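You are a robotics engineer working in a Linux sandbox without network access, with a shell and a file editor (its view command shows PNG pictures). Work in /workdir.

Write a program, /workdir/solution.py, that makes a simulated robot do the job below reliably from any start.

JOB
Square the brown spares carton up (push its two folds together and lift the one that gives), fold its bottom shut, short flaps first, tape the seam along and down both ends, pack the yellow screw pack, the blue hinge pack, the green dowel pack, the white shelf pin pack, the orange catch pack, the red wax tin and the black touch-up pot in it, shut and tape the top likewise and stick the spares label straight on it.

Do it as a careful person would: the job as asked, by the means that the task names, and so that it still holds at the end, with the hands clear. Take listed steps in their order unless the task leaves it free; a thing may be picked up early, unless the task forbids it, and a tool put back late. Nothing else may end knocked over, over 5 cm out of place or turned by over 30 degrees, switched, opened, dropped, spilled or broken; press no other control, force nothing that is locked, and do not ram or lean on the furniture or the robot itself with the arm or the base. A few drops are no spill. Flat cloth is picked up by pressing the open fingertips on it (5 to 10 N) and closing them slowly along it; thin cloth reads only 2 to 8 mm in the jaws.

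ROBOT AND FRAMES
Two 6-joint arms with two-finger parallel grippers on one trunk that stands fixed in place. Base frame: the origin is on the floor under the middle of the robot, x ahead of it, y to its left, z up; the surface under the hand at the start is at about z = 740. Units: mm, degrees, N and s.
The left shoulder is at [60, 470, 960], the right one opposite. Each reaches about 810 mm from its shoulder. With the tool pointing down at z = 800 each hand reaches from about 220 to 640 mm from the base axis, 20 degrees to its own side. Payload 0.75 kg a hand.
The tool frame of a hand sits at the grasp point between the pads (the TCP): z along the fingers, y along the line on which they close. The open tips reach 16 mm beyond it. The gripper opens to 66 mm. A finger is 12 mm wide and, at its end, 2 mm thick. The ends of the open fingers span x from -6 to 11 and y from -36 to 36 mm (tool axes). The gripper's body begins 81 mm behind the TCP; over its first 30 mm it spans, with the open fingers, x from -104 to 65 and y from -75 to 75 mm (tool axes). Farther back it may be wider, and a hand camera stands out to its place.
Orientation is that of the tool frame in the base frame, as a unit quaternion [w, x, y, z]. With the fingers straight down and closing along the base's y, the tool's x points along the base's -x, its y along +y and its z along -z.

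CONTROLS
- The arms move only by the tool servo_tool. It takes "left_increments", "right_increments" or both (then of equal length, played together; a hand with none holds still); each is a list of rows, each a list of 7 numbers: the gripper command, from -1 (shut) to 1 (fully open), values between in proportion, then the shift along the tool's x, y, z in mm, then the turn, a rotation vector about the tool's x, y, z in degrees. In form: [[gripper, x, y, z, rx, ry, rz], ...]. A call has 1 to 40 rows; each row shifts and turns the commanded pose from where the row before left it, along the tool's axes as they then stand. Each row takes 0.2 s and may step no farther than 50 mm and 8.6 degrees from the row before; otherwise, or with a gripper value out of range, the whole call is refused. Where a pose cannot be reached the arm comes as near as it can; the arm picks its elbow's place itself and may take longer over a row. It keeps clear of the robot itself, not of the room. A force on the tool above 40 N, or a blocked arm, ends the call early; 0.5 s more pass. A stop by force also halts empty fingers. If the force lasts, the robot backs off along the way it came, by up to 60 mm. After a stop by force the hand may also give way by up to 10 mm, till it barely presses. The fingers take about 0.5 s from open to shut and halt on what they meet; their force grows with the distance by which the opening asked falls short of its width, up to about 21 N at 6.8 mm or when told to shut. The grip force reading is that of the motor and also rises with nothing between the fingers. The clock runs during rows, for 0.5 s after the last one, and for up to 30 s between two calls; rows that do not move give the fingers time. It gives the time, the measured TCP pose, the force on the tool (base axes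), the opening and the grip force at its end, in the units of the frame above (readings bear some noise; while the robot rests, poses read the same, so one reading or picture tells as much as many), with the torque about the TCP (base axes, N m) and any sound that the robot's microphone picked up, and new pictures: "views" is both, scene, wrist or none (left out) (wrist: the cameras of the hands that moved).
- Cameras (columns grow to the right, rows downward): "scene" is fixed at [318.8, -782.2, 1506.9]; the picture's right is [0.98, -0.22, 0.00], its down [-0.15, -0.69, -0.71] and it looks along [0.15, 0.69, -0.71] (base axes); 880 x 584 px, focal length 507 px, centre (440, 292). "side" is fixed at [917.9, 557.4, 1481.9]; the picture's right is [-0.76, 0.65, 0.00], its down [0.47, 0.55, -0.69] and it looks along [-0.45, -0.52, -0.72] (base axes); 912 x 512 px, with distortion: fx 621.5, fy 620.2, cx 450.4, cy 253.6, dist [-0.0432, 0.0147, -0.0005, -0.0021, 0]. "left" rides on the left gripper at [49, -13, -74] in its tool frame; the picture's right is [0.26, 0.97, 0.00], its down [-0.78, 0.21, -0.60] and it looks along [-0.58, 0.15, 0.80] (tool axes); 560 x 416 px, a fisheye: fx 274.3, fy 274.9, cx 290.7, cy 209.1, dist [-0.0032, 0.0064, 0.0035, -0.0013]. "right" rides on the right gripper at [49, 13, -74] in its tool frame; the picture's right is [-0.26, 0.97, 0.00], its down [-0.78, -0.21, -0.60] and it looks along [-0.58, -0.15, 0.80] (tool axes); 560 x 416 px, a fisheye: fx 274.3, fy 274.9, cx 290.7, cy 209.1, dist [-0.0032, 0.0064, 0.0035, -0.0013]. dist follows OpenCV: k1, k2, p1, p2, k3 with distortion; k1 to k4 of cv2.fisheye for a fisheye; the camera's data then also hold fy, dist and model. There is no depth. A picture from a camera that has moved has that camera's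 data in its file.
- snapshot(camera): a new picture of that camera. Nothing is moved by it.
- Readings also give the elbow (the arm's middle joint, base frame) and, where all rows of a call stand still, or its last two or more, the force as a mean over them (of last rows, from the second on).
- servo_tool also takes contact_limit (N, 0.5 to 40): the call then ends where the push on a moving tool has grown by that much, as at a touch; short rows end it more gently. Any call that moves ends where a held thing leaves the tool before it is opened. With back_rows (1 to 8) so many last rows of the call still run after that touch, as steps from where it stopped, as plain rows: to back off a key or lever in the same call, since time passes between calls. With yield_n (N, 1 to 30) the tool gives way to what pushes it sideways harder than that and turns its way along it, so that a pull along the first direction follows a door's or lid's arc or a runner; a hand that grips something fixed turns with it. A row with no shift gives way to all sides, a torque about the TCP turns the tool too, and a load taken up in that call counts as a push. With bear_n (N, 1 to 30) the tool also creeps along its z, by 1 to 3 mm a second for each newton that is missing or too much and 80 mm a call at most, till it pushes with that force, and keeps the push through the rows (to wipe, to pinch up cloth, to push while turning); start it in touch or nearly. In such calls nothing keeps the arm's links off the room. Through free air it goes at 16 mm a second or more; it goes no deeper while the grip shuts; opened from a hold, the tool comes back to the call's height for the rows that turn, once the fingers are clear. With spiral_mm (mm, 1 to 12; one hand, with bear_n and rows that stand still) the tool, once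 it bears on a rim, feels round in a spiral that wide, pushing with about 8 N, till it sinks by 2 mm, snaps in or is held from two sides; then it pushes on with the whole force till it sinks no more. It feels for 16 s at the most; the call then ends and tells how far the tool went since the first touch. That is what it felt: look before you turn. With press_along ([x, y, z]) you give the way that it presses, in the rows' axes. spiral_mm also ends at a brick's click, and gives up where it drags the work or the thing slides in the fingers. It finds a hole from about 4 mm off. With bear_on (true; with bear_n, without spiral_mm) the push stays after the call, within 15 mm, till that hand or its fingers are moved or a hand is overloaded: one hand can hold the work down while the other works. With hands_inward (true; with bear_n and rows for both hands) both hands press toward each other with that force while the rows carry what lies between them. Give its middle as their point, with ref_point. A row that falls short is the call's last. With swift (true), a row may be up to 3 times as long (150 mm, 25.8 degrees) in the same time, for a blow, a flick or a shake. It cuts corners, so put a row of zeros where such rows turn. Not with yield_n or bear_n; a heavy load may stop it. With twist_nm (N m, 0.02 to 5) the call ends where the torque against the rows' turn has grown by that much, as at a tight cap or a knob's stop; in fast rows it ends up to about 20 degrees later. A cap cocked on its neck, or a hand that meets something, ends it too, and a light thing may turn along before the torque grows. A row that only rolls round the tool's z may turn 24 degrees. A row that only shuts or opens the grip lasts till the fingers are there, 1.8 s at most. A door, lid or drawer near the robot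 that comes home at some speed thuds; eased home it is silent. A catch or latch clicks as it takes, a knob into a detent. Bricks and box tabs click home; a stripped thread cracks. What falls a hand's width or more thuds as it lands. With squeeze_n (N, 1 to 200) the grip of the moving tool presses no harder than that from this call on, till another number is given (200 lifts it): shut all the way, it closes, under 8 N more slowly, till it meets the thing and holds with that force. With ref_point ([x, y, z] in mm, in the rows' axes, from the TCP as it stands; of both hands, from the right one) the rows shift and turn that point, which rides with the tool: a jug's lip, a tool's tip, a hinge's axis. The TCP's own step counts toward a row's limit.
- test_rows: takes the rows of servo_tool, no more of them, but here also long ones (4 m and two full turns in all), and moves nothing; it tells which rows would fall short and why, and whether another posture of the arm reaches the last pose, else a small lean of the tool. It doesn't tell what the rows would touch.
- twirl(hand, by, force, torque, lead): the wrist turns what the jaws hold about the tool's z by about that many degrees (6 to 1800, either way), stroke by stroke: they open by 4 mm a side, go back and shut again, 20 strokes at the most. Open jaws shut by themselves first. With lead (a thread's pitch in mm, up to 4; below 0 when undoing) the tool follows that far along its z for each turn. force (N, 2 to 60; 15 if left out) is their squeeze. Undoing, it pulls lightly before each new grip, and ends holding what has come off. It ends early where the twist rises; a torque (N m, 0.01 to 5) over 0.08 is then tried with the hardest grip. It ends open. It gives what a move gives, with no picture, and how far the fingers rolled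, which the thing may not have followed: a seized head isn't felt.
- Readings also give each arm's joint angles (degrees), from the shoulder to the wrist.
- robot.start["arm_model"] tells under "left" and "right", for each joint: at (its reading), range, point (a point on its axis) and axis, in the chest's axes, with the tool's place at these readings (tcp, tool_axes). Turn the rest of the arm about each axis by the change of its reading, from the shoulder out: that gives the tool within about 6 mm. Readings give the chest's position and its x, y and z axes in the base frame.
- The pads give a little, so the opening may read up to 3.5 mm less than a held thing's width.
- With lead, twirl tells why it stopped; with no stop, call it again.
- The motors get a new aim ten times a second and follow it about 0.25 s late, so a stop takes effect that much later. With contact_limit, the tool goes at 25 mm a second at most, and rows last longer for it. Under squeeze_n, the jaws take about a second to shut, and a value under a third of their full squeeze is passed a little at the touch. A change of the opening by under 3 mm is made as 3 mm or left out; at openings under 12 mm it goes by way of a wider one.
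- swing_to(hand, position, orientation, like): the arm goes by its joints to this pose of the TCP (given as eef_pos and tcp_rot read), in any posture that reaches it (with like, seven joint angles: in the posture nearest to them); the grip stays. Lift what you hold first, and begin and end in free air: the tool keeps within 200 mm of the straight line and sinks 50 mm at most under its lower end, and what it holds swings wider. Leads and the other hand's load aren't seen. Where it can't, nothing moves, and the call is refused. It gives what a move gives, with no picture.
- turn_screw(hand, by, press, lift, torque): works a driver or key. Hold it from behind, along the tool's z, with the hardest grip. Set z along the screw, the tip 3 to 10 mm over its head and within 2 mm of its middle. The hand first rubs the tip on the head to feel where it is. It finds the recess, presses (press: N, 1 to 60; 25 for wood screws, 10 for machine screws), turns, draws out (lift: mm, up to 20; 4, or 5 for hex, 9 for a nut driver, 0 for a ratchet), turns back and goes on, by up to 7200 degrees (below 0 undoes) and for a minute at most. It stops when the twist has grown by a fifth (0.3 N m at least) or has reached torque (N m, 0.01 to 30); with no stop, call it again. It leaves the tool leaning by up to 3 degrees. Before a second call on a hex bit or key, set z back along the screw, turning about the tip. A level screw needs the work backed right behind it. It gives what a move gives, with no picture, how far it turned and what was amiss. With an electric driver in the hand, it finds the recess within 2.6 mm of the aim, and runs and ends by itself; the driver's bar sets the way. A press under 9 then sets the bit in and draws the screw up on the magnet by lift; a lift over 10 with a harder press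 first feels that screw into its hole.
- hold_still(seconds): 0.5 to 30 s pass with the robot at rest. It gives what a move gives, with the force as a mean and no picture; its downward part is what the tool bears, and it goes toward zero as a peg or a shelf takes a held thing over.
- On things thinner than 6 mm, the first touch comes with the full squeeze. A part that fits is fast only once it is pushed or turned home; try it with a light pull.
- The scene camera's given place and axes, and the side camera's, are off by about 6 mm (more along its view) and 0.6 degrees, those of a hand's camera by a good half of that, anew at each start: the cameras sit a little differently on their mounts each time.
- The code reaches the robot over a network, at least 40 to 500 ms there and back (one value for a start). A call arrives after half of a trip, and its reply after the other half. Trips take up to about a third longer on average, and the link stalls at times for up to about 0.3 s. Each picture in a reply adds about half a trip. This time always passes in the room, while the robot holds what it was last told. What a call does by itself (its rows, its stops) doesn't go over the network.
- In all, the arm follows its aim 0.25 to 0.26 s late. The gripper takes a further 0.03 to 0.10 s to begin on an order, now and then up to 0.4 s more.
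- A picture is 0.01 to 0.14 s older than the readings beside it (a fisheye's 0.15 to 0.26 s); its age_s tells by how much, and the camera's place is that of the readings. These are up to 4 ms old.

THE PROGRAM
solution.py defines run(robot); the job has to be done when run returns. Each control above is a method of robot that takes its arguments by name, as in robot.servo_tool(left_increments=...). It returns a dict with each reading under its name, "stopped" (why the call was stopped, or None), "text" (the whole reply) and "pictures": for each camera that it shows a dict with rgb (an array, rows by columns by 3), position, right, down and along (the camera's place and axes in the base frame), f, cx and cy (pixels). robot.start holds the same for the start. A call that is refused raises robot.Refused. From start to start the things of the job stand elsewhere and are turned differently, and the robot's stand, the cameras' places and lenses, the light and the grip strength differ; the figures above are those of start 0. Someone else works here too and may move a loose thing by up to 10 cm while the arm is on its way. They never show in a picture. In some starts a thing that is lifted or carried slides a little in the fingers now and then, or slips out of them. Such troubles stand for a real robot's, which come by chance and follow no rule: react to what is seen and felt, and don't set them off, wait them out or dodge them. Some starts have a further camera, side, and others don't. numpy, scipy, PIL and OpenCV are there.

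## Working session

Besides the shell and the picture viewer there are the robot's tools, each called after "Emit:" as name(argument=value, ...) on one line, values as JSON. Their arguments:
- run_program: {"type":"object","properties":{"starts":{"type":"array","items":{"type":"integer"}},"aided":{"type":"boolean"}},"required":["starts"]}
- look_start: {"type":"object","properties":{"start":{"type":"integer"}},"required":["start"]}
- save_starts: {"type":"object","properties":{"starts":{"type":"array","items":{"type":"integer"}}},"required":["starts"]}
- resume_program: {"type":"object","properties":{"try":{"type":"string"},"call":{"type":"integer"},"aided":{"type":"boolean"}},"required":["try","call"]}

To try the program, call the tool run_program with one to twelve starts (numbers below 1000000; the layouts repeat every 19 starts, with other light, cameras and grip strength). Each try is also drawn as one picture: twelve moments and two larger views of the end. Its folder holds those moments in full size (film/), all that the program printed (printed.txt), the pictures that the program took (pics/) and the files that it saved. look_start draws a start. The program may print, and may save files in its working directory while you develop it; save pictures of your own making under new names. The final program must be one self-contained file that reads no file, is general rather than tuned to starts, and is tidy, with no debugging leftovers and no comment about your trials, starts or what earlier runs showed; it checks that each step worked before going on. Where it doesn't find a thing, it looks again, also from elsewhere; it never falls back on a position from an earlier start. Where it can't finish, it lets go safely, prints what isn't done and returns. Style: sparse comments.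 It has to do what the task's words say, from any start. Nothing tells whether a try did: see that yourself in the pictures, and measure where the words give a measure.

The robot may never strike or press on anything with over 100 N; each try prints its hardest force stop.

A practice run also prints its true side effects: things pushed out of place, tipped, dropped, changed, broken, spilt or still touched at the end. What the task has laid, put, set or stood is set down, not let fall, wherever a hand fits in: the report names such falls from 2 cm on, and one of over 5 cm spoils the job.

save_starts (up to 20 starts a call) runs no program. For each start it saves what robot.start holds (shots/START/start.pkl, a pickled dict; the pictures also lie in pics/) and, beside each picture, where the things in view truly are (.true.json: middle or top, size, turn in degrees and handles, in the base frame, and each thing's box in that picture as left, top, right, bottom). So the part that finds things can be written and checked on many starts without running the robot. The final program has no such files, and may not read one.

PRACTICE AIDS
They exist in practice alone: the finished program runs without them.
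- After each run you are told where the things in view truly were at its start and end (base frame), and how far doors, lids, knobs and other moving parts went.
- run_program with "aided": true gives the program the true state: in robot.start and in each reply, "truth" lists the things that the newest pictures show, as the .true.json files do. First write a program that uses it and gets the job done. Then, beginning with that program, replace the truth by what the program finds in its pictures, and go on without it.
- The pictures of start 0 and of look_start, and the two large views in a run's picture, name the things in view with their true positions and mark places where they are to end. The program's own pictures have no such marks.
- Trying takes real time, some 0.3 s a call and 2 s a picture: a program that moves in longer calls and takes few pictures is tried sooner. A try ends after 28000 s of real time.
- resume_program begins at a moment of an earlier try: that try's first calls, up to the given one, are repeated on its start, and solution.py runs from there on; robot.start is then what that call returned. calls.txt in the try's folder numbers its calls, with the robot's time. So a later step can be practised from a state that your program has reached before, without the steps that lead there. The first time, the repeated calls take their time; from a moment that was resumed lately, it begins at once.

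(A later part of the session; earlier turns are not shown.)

View /workdir/v/in.png

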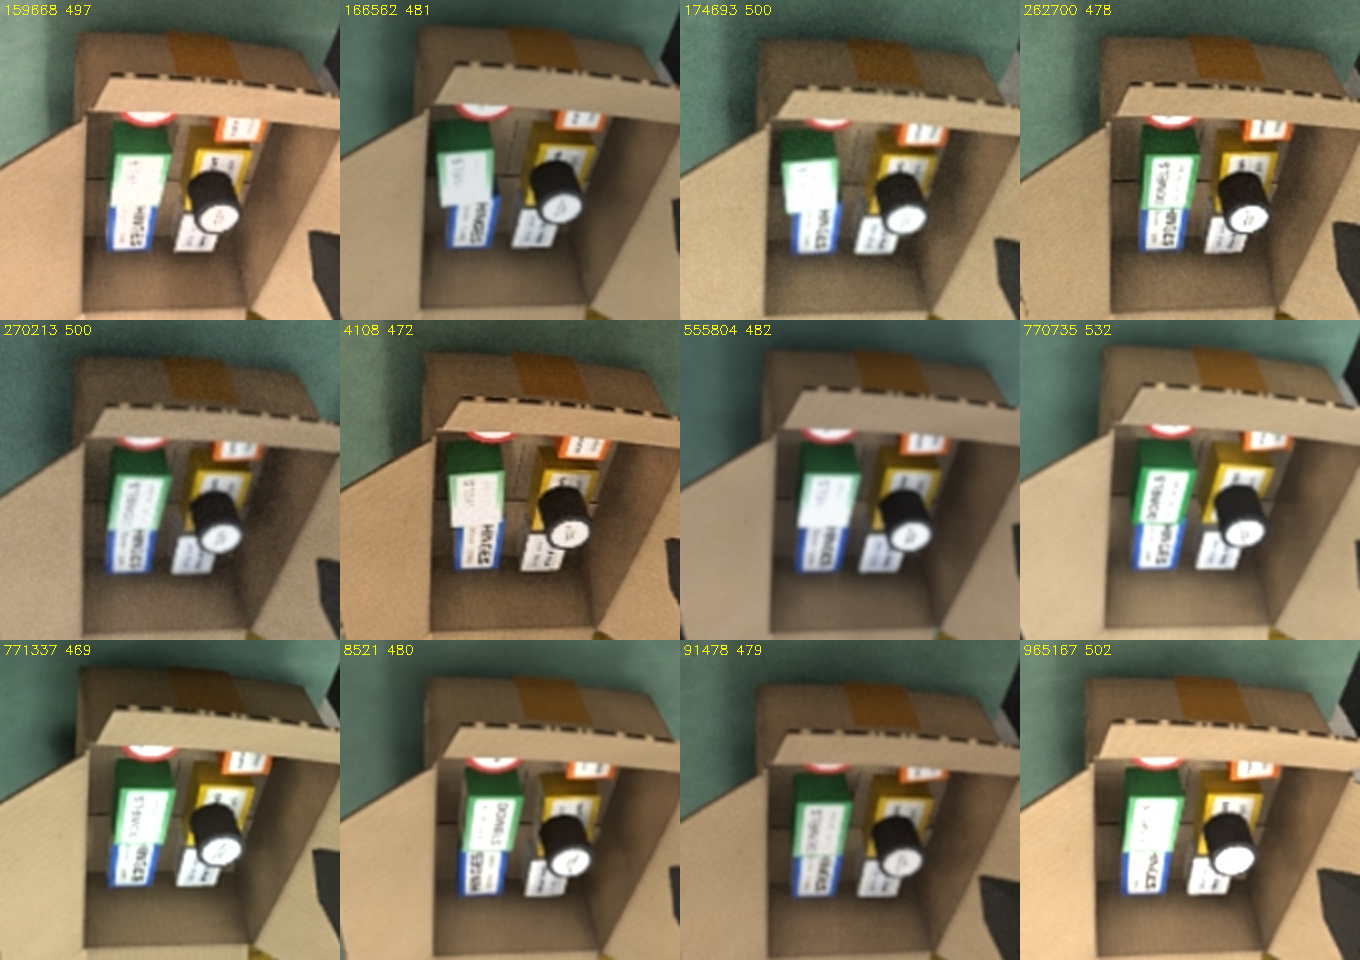

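View /workdir/v/bottom.png

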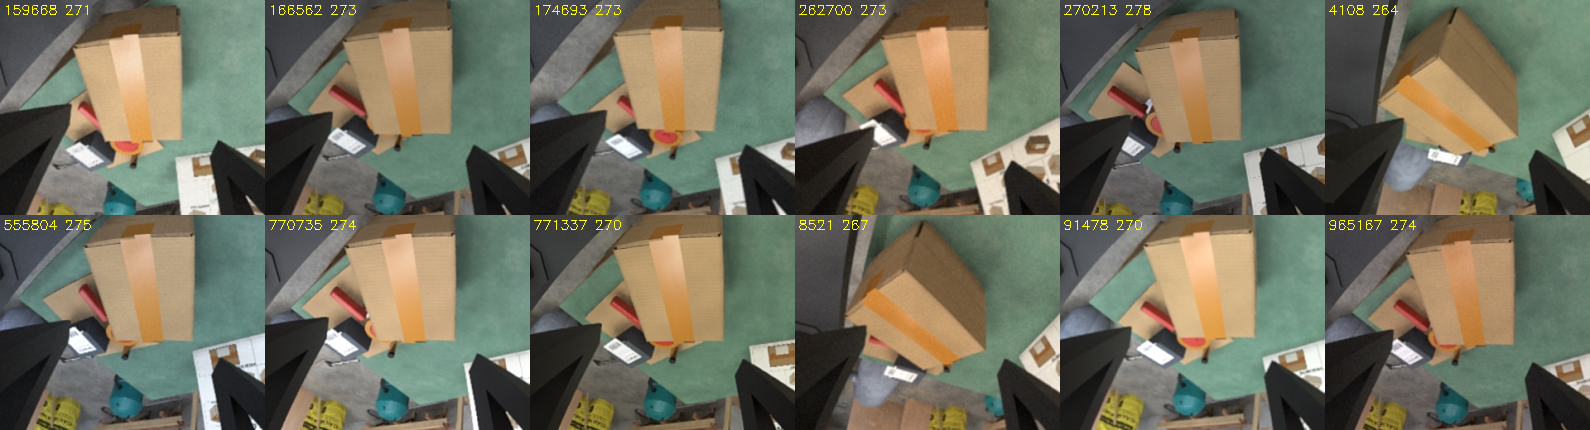

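View /workdir/v/top.png

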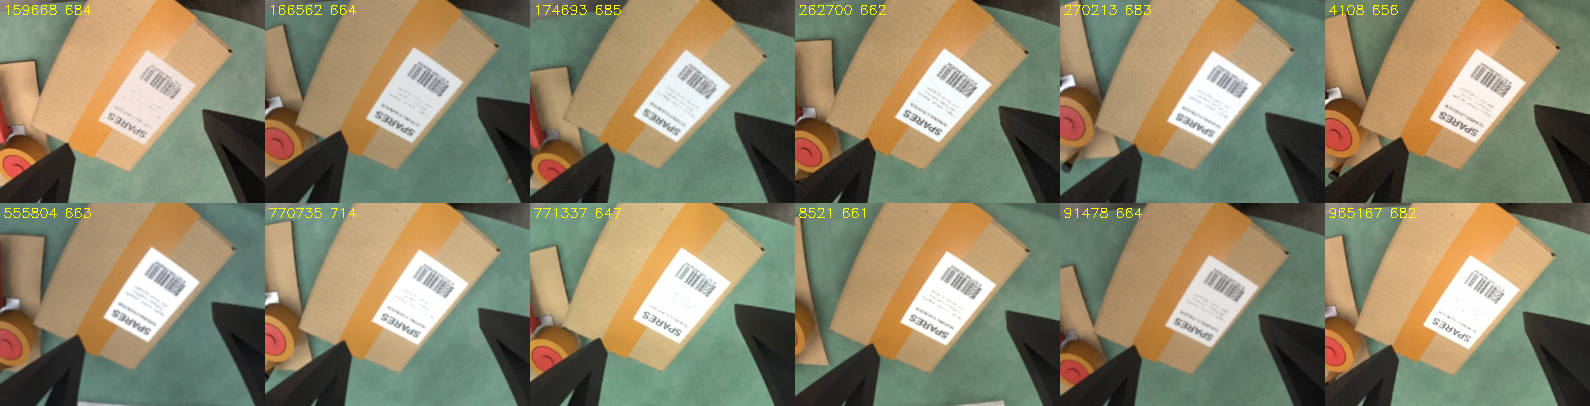

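View /workdir/v/ends.png

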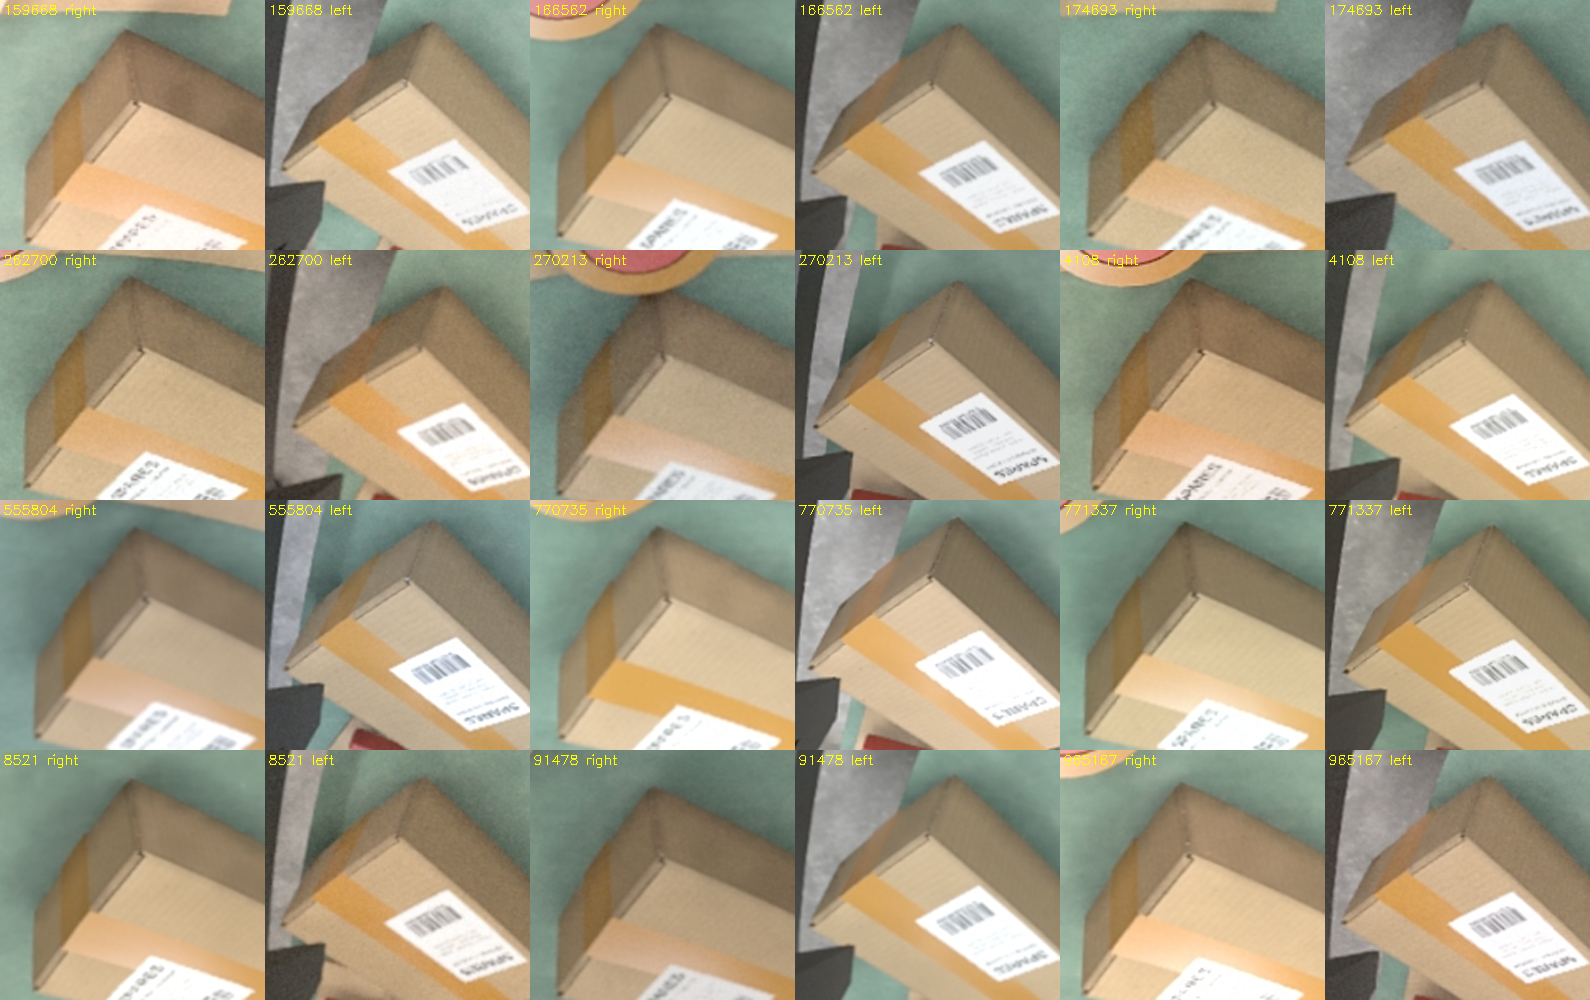

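```bash
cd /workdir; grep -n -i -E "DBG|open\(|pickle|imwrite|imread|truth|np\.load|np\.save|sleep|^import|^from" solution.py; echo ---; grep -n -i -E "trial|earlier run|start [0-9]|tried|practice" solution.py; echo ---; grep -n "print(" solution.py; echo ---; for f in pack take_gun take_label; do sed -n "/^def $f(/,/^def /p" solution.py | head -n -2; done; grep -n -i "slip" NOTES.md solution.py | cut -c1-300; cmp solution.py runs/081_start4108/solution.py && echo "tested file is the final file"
```

```text
6:from contextlib import suppress
7:from functools import cached_property, partial
8:from itertools import product
10:import cv2
11:import numpy as np
12:from scipy.linalg import block_diag
13:from scipy.ndimage import gaussian_filter1d, maximum_filter1d
14:from scipy.spatial.transform import Rotation
---
---
1442:                print(f'Trouble: {why}.')
1574:            print(f'Not done: the label is {askew:.0f} degrees askew.')
1589:            print(f'Not done: {", ".join(plan)}.')
---
def pack(bot, B, name, P, others):
    """Takes one of the spares from the place P and sets it down in the carton."""
    (_, width, height), ((a, b, z), lean, off) = SPARES[name][0], BERTHS[name]
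    opening, turn, slide, side = free_grasp(name, P, others)
    p, R = grasp(name, P, turn, slide, side)
    bot.move('left', (p + 45 * Z, R, opening / 33 - 1), settle=2)
    confirm(bot, name, partial(spare_shape, name=name), (*P.pose, P.o[2]), ['left'], 4 * ('pack' in name))
    bot.move('left', (p, R), step=12, settle=1, tol=2)
    bot.jaws(['left'], -1, squeeze_n=12)
    check(abs(bot.left.width - width + 1) < 5, f'the {name} was missed')
    lift = (p, R), (p + 30 * Z, R), (np.r_[p[:2], 918 + height], R)
    cant = 0 if z else 16 * np.sign(b)
    G = B.R @ rot(X, cant)
    q, R = B.at(a, b, FLOOR - B.o[2] + z + 2 + width / 2 * abs(sn(cant))) + G @ vec(off + slide, 0, height - 1), G @ tool(0, lean)
    over = np.r_[(q - B.R @ vec(a / 4, b / 3, 0))[:2], 918 + height], R
    bot.convey(*({'left': w} for w in (*lift, over)), step=20)
    bot.move('left', (q + 45 * Z, R), step=15, settle=2)
    bot.move('left', (q, R), step=8, settle=1)
    check(abs(bot.left.width - width + 1) < 5, f'the {name} slipped')
    bot.jaws(['left'], min(1, (width + 12) / 33 - 1))
    bot.move('left', (q - R[:, 2] * 25,), over, step=20)

def take_gun(bot, gun):
    """Grips the handle from above and lifts it, so that the gun pivots nose down in the jaws."""
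    G = gun.place = see_gun(bot, gun.place)
    R = gun.resting(0, 6, 0)[1]
    bot.move('right', (G.at(0, 20, 150), tool(G.yaw - 25, 10, 180), 0.7), (G.at(0, 0, 45), rot(Z, -5) @ R), settle=1)
    confirm(bot, 'tape gun', lying_gun, G.pose, ['right', *bot.fixed])
    bot.move('right', (G.o, R), step=10, settle=1)
    bot.jaws(['right'], -1)
    check(18 < bot.right.width < 28, 'the tape gun was missed')
    gun.home, gun.grip, gun.splay, gun.spot = gun.home or G, vec(-13, 0, -9), SPLAY, (185, -50, 0)
    back = (370 - G.o[0]) / G.a[0]
    way = [gun.resting(p, min(6, 90 - SPLAY - p), back * p / 74) for p in steps(0, 74, 8)]
    way = (G.o, R), *way, (way[-1][0] + 70 * Z, rot(Z, -5) @ way[-1][1], -1, Z * GUN_WEIGHT)
    bot.convey(*({'right': w} for w in way), step=10, turn=3)

def take_label(bot, L):
    """Nips the end that stands out of the feeder and peels the label off; the wrist has to flip over for that."""
    bot.move('right', (L.at(-75, 0, 95), tool(0, 15, 90), 0))
    for z in (65, 80, 55, 95):
        with suppress(bot.robot.Refused):
            bot.flip('right', *nip(L, -75, z)[:2], True)
            break
    check(bot.right.q[4] < 0, 'the wrist could not flip over')
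    bot.move('right', nip(L, -75, 6, 0), step=15, settle=2)
    confirm(bot, 'label', label_shape, (*L.pose, L.o[2]), ['right', *bot.fixed])
    bot.move('right', nip(L, -44, 0, 0), step=6, settle=2)
    bot.jaws(['right'], -1)
    bot.move('right', nip(L, -46, 10), nip(L, -50, 40), step=4)
    bot.move('right', nip(L, -50, 65), step=10)
    check(fit(label_shape, (*L.pose, L.o[2]), (4, 4, 2), shoot(bot, ['right']))[1] < 0.3, 'the label was missed')

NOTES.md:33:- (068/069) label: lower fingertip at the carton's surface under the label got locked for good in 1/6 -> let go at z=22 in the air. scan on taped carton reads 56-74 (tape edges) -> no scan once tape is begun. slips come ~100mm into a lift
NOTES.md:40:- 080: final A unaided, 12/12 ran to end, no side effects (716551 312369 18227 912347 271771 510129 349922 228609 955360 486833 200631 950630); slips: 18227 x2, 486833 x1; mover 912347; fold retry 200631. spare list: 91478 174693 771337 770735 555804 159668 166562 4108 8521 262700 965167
solution.py:1354:    check(abs(bot.left.width - width + 1) < 5, f'the {name} slipped')
tested file is the final file
```

```bash
cd /workdir && sed -n "/    def convey(/,/    def /p" solution.py | head -n -2; grep -n "\.wait(\|hold_still" solution.py | cut -c1-150; cat runs/08[01]_start*/printed.txt | sed -E 's/row [0-9]+/row N/' | sort | uniq -c; for d in runs/08[01]_start*; do [ -s $d/printed.txt ] && echo $d; done | wc -l
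```

```text
    def convey(self, *ways, **options):
        """Carries a thing along the ways. After a stop it goes back along them, unless the thing has dropped from its only hand."""
        try:
            self.go(*ways, **options)
        except Stuck as why:
            if len(ways[0]) > 1 or 'left the tool' not in str(why):
                off = [sum(norm(p - self.arm[h].p) + norm(turn_between(R, self.arm[h].R)) for h, (p, R, *_) in way.items()) for way in ways]
                self.go(*ways[np.argmin(off)::-1], **options)
            raise
317:        self.take(self.robot.hold_still(seconds=seconds))
1006:        bot.wait(15)
1051:    bot.wait(15)
1118:    bot.wait(12)
1512:            bot.wait(1)
      5 Trouble: stopped in row N (left hand): the held thing left the tool; the commanded pose is now the measured one.
      1 Trouble: stopped in row N (right hand): the held thing left the tool; the commanded pose is now the measured one.
      1 Trouble: the fold did not give.
      3 Trouble: the orange catch pack seems to have moved.
      1 Trouble: the white shelf pin pack seems to have moved.
9
```

```bash
cd /workdir && for n in 1006 1051 1118; do sed -n "$((n-5)),$((n+2))p" solution.py | cut -c1-170; echo ...; done
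```

```text
    C = C.but((*C.at(0, 8, 0)[:2], C.yaw), 30, lying=True)
    bot.move('right', fork(284 - deeper, 3.5, 14), fork(282 - deeper, 20, 16), *map(arc, steps(8, 32, 8)), step=4)
    gives = fit(C.shape, C.x, (6, 6, 3, 4), shoot(bot, [*HANDS, *bot.fixed]))[1] > 0.33
    if gives:
        bot.move('right', *map(arc, steps(32, 138, 8)), step=8)
        bot.wait(15)
    bot.move('right', *map(arc, steps(138, 62, 8) if gives else steps(32, 0, 8)), step=10)
    bot.move('left', ledge(-134, 4), ledge(-146, 12), step=4)
...
        return way
    start, most = min(*B.short, 20), 133 if B.end == 'top' else 138
    approach(bot, B, push(start, 25 - start / 4, 75))
    bot.go(push(start, 16 - start / 3), settle=1)
    bot.go(*(push(t, bent=min(1, (t - start) / 25)) for t in np.r_[start, steps(start, most, 10)]), step=10)
    bot.wait(15)
    bot.go(*(push(t) for t in steps(most, 50, 12)), push(45, up=75), step=15)

...
        bot.go({**push(order[-1], 0, 0, -FLAP), **push(hands, start, 3)}, settle=1)
        stages = [start, *(t for t in (30, 55, 78) if t > start + 5)]
        for a, z in zip(stages, stages[1:]):
            bot.go(*(push(hands, t, force=(4.5 + t / 40) * np.clip((t - start - 12) / 20, 0, 1)) for t in steps(a, z, 6)), step=6, settle=2, tol=2.5)
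        bot.go(push(hands, 84, force=7), push(hands, 90, force=11 if len(hands) > 1 else 15), step=6)
    bot.wait(12)
    check(max(abs(arm.miss[2]) for arm in bot.arm.values()) < 9, 'the long flaps did not shut')
    bot.left.trim *= 0
...
```

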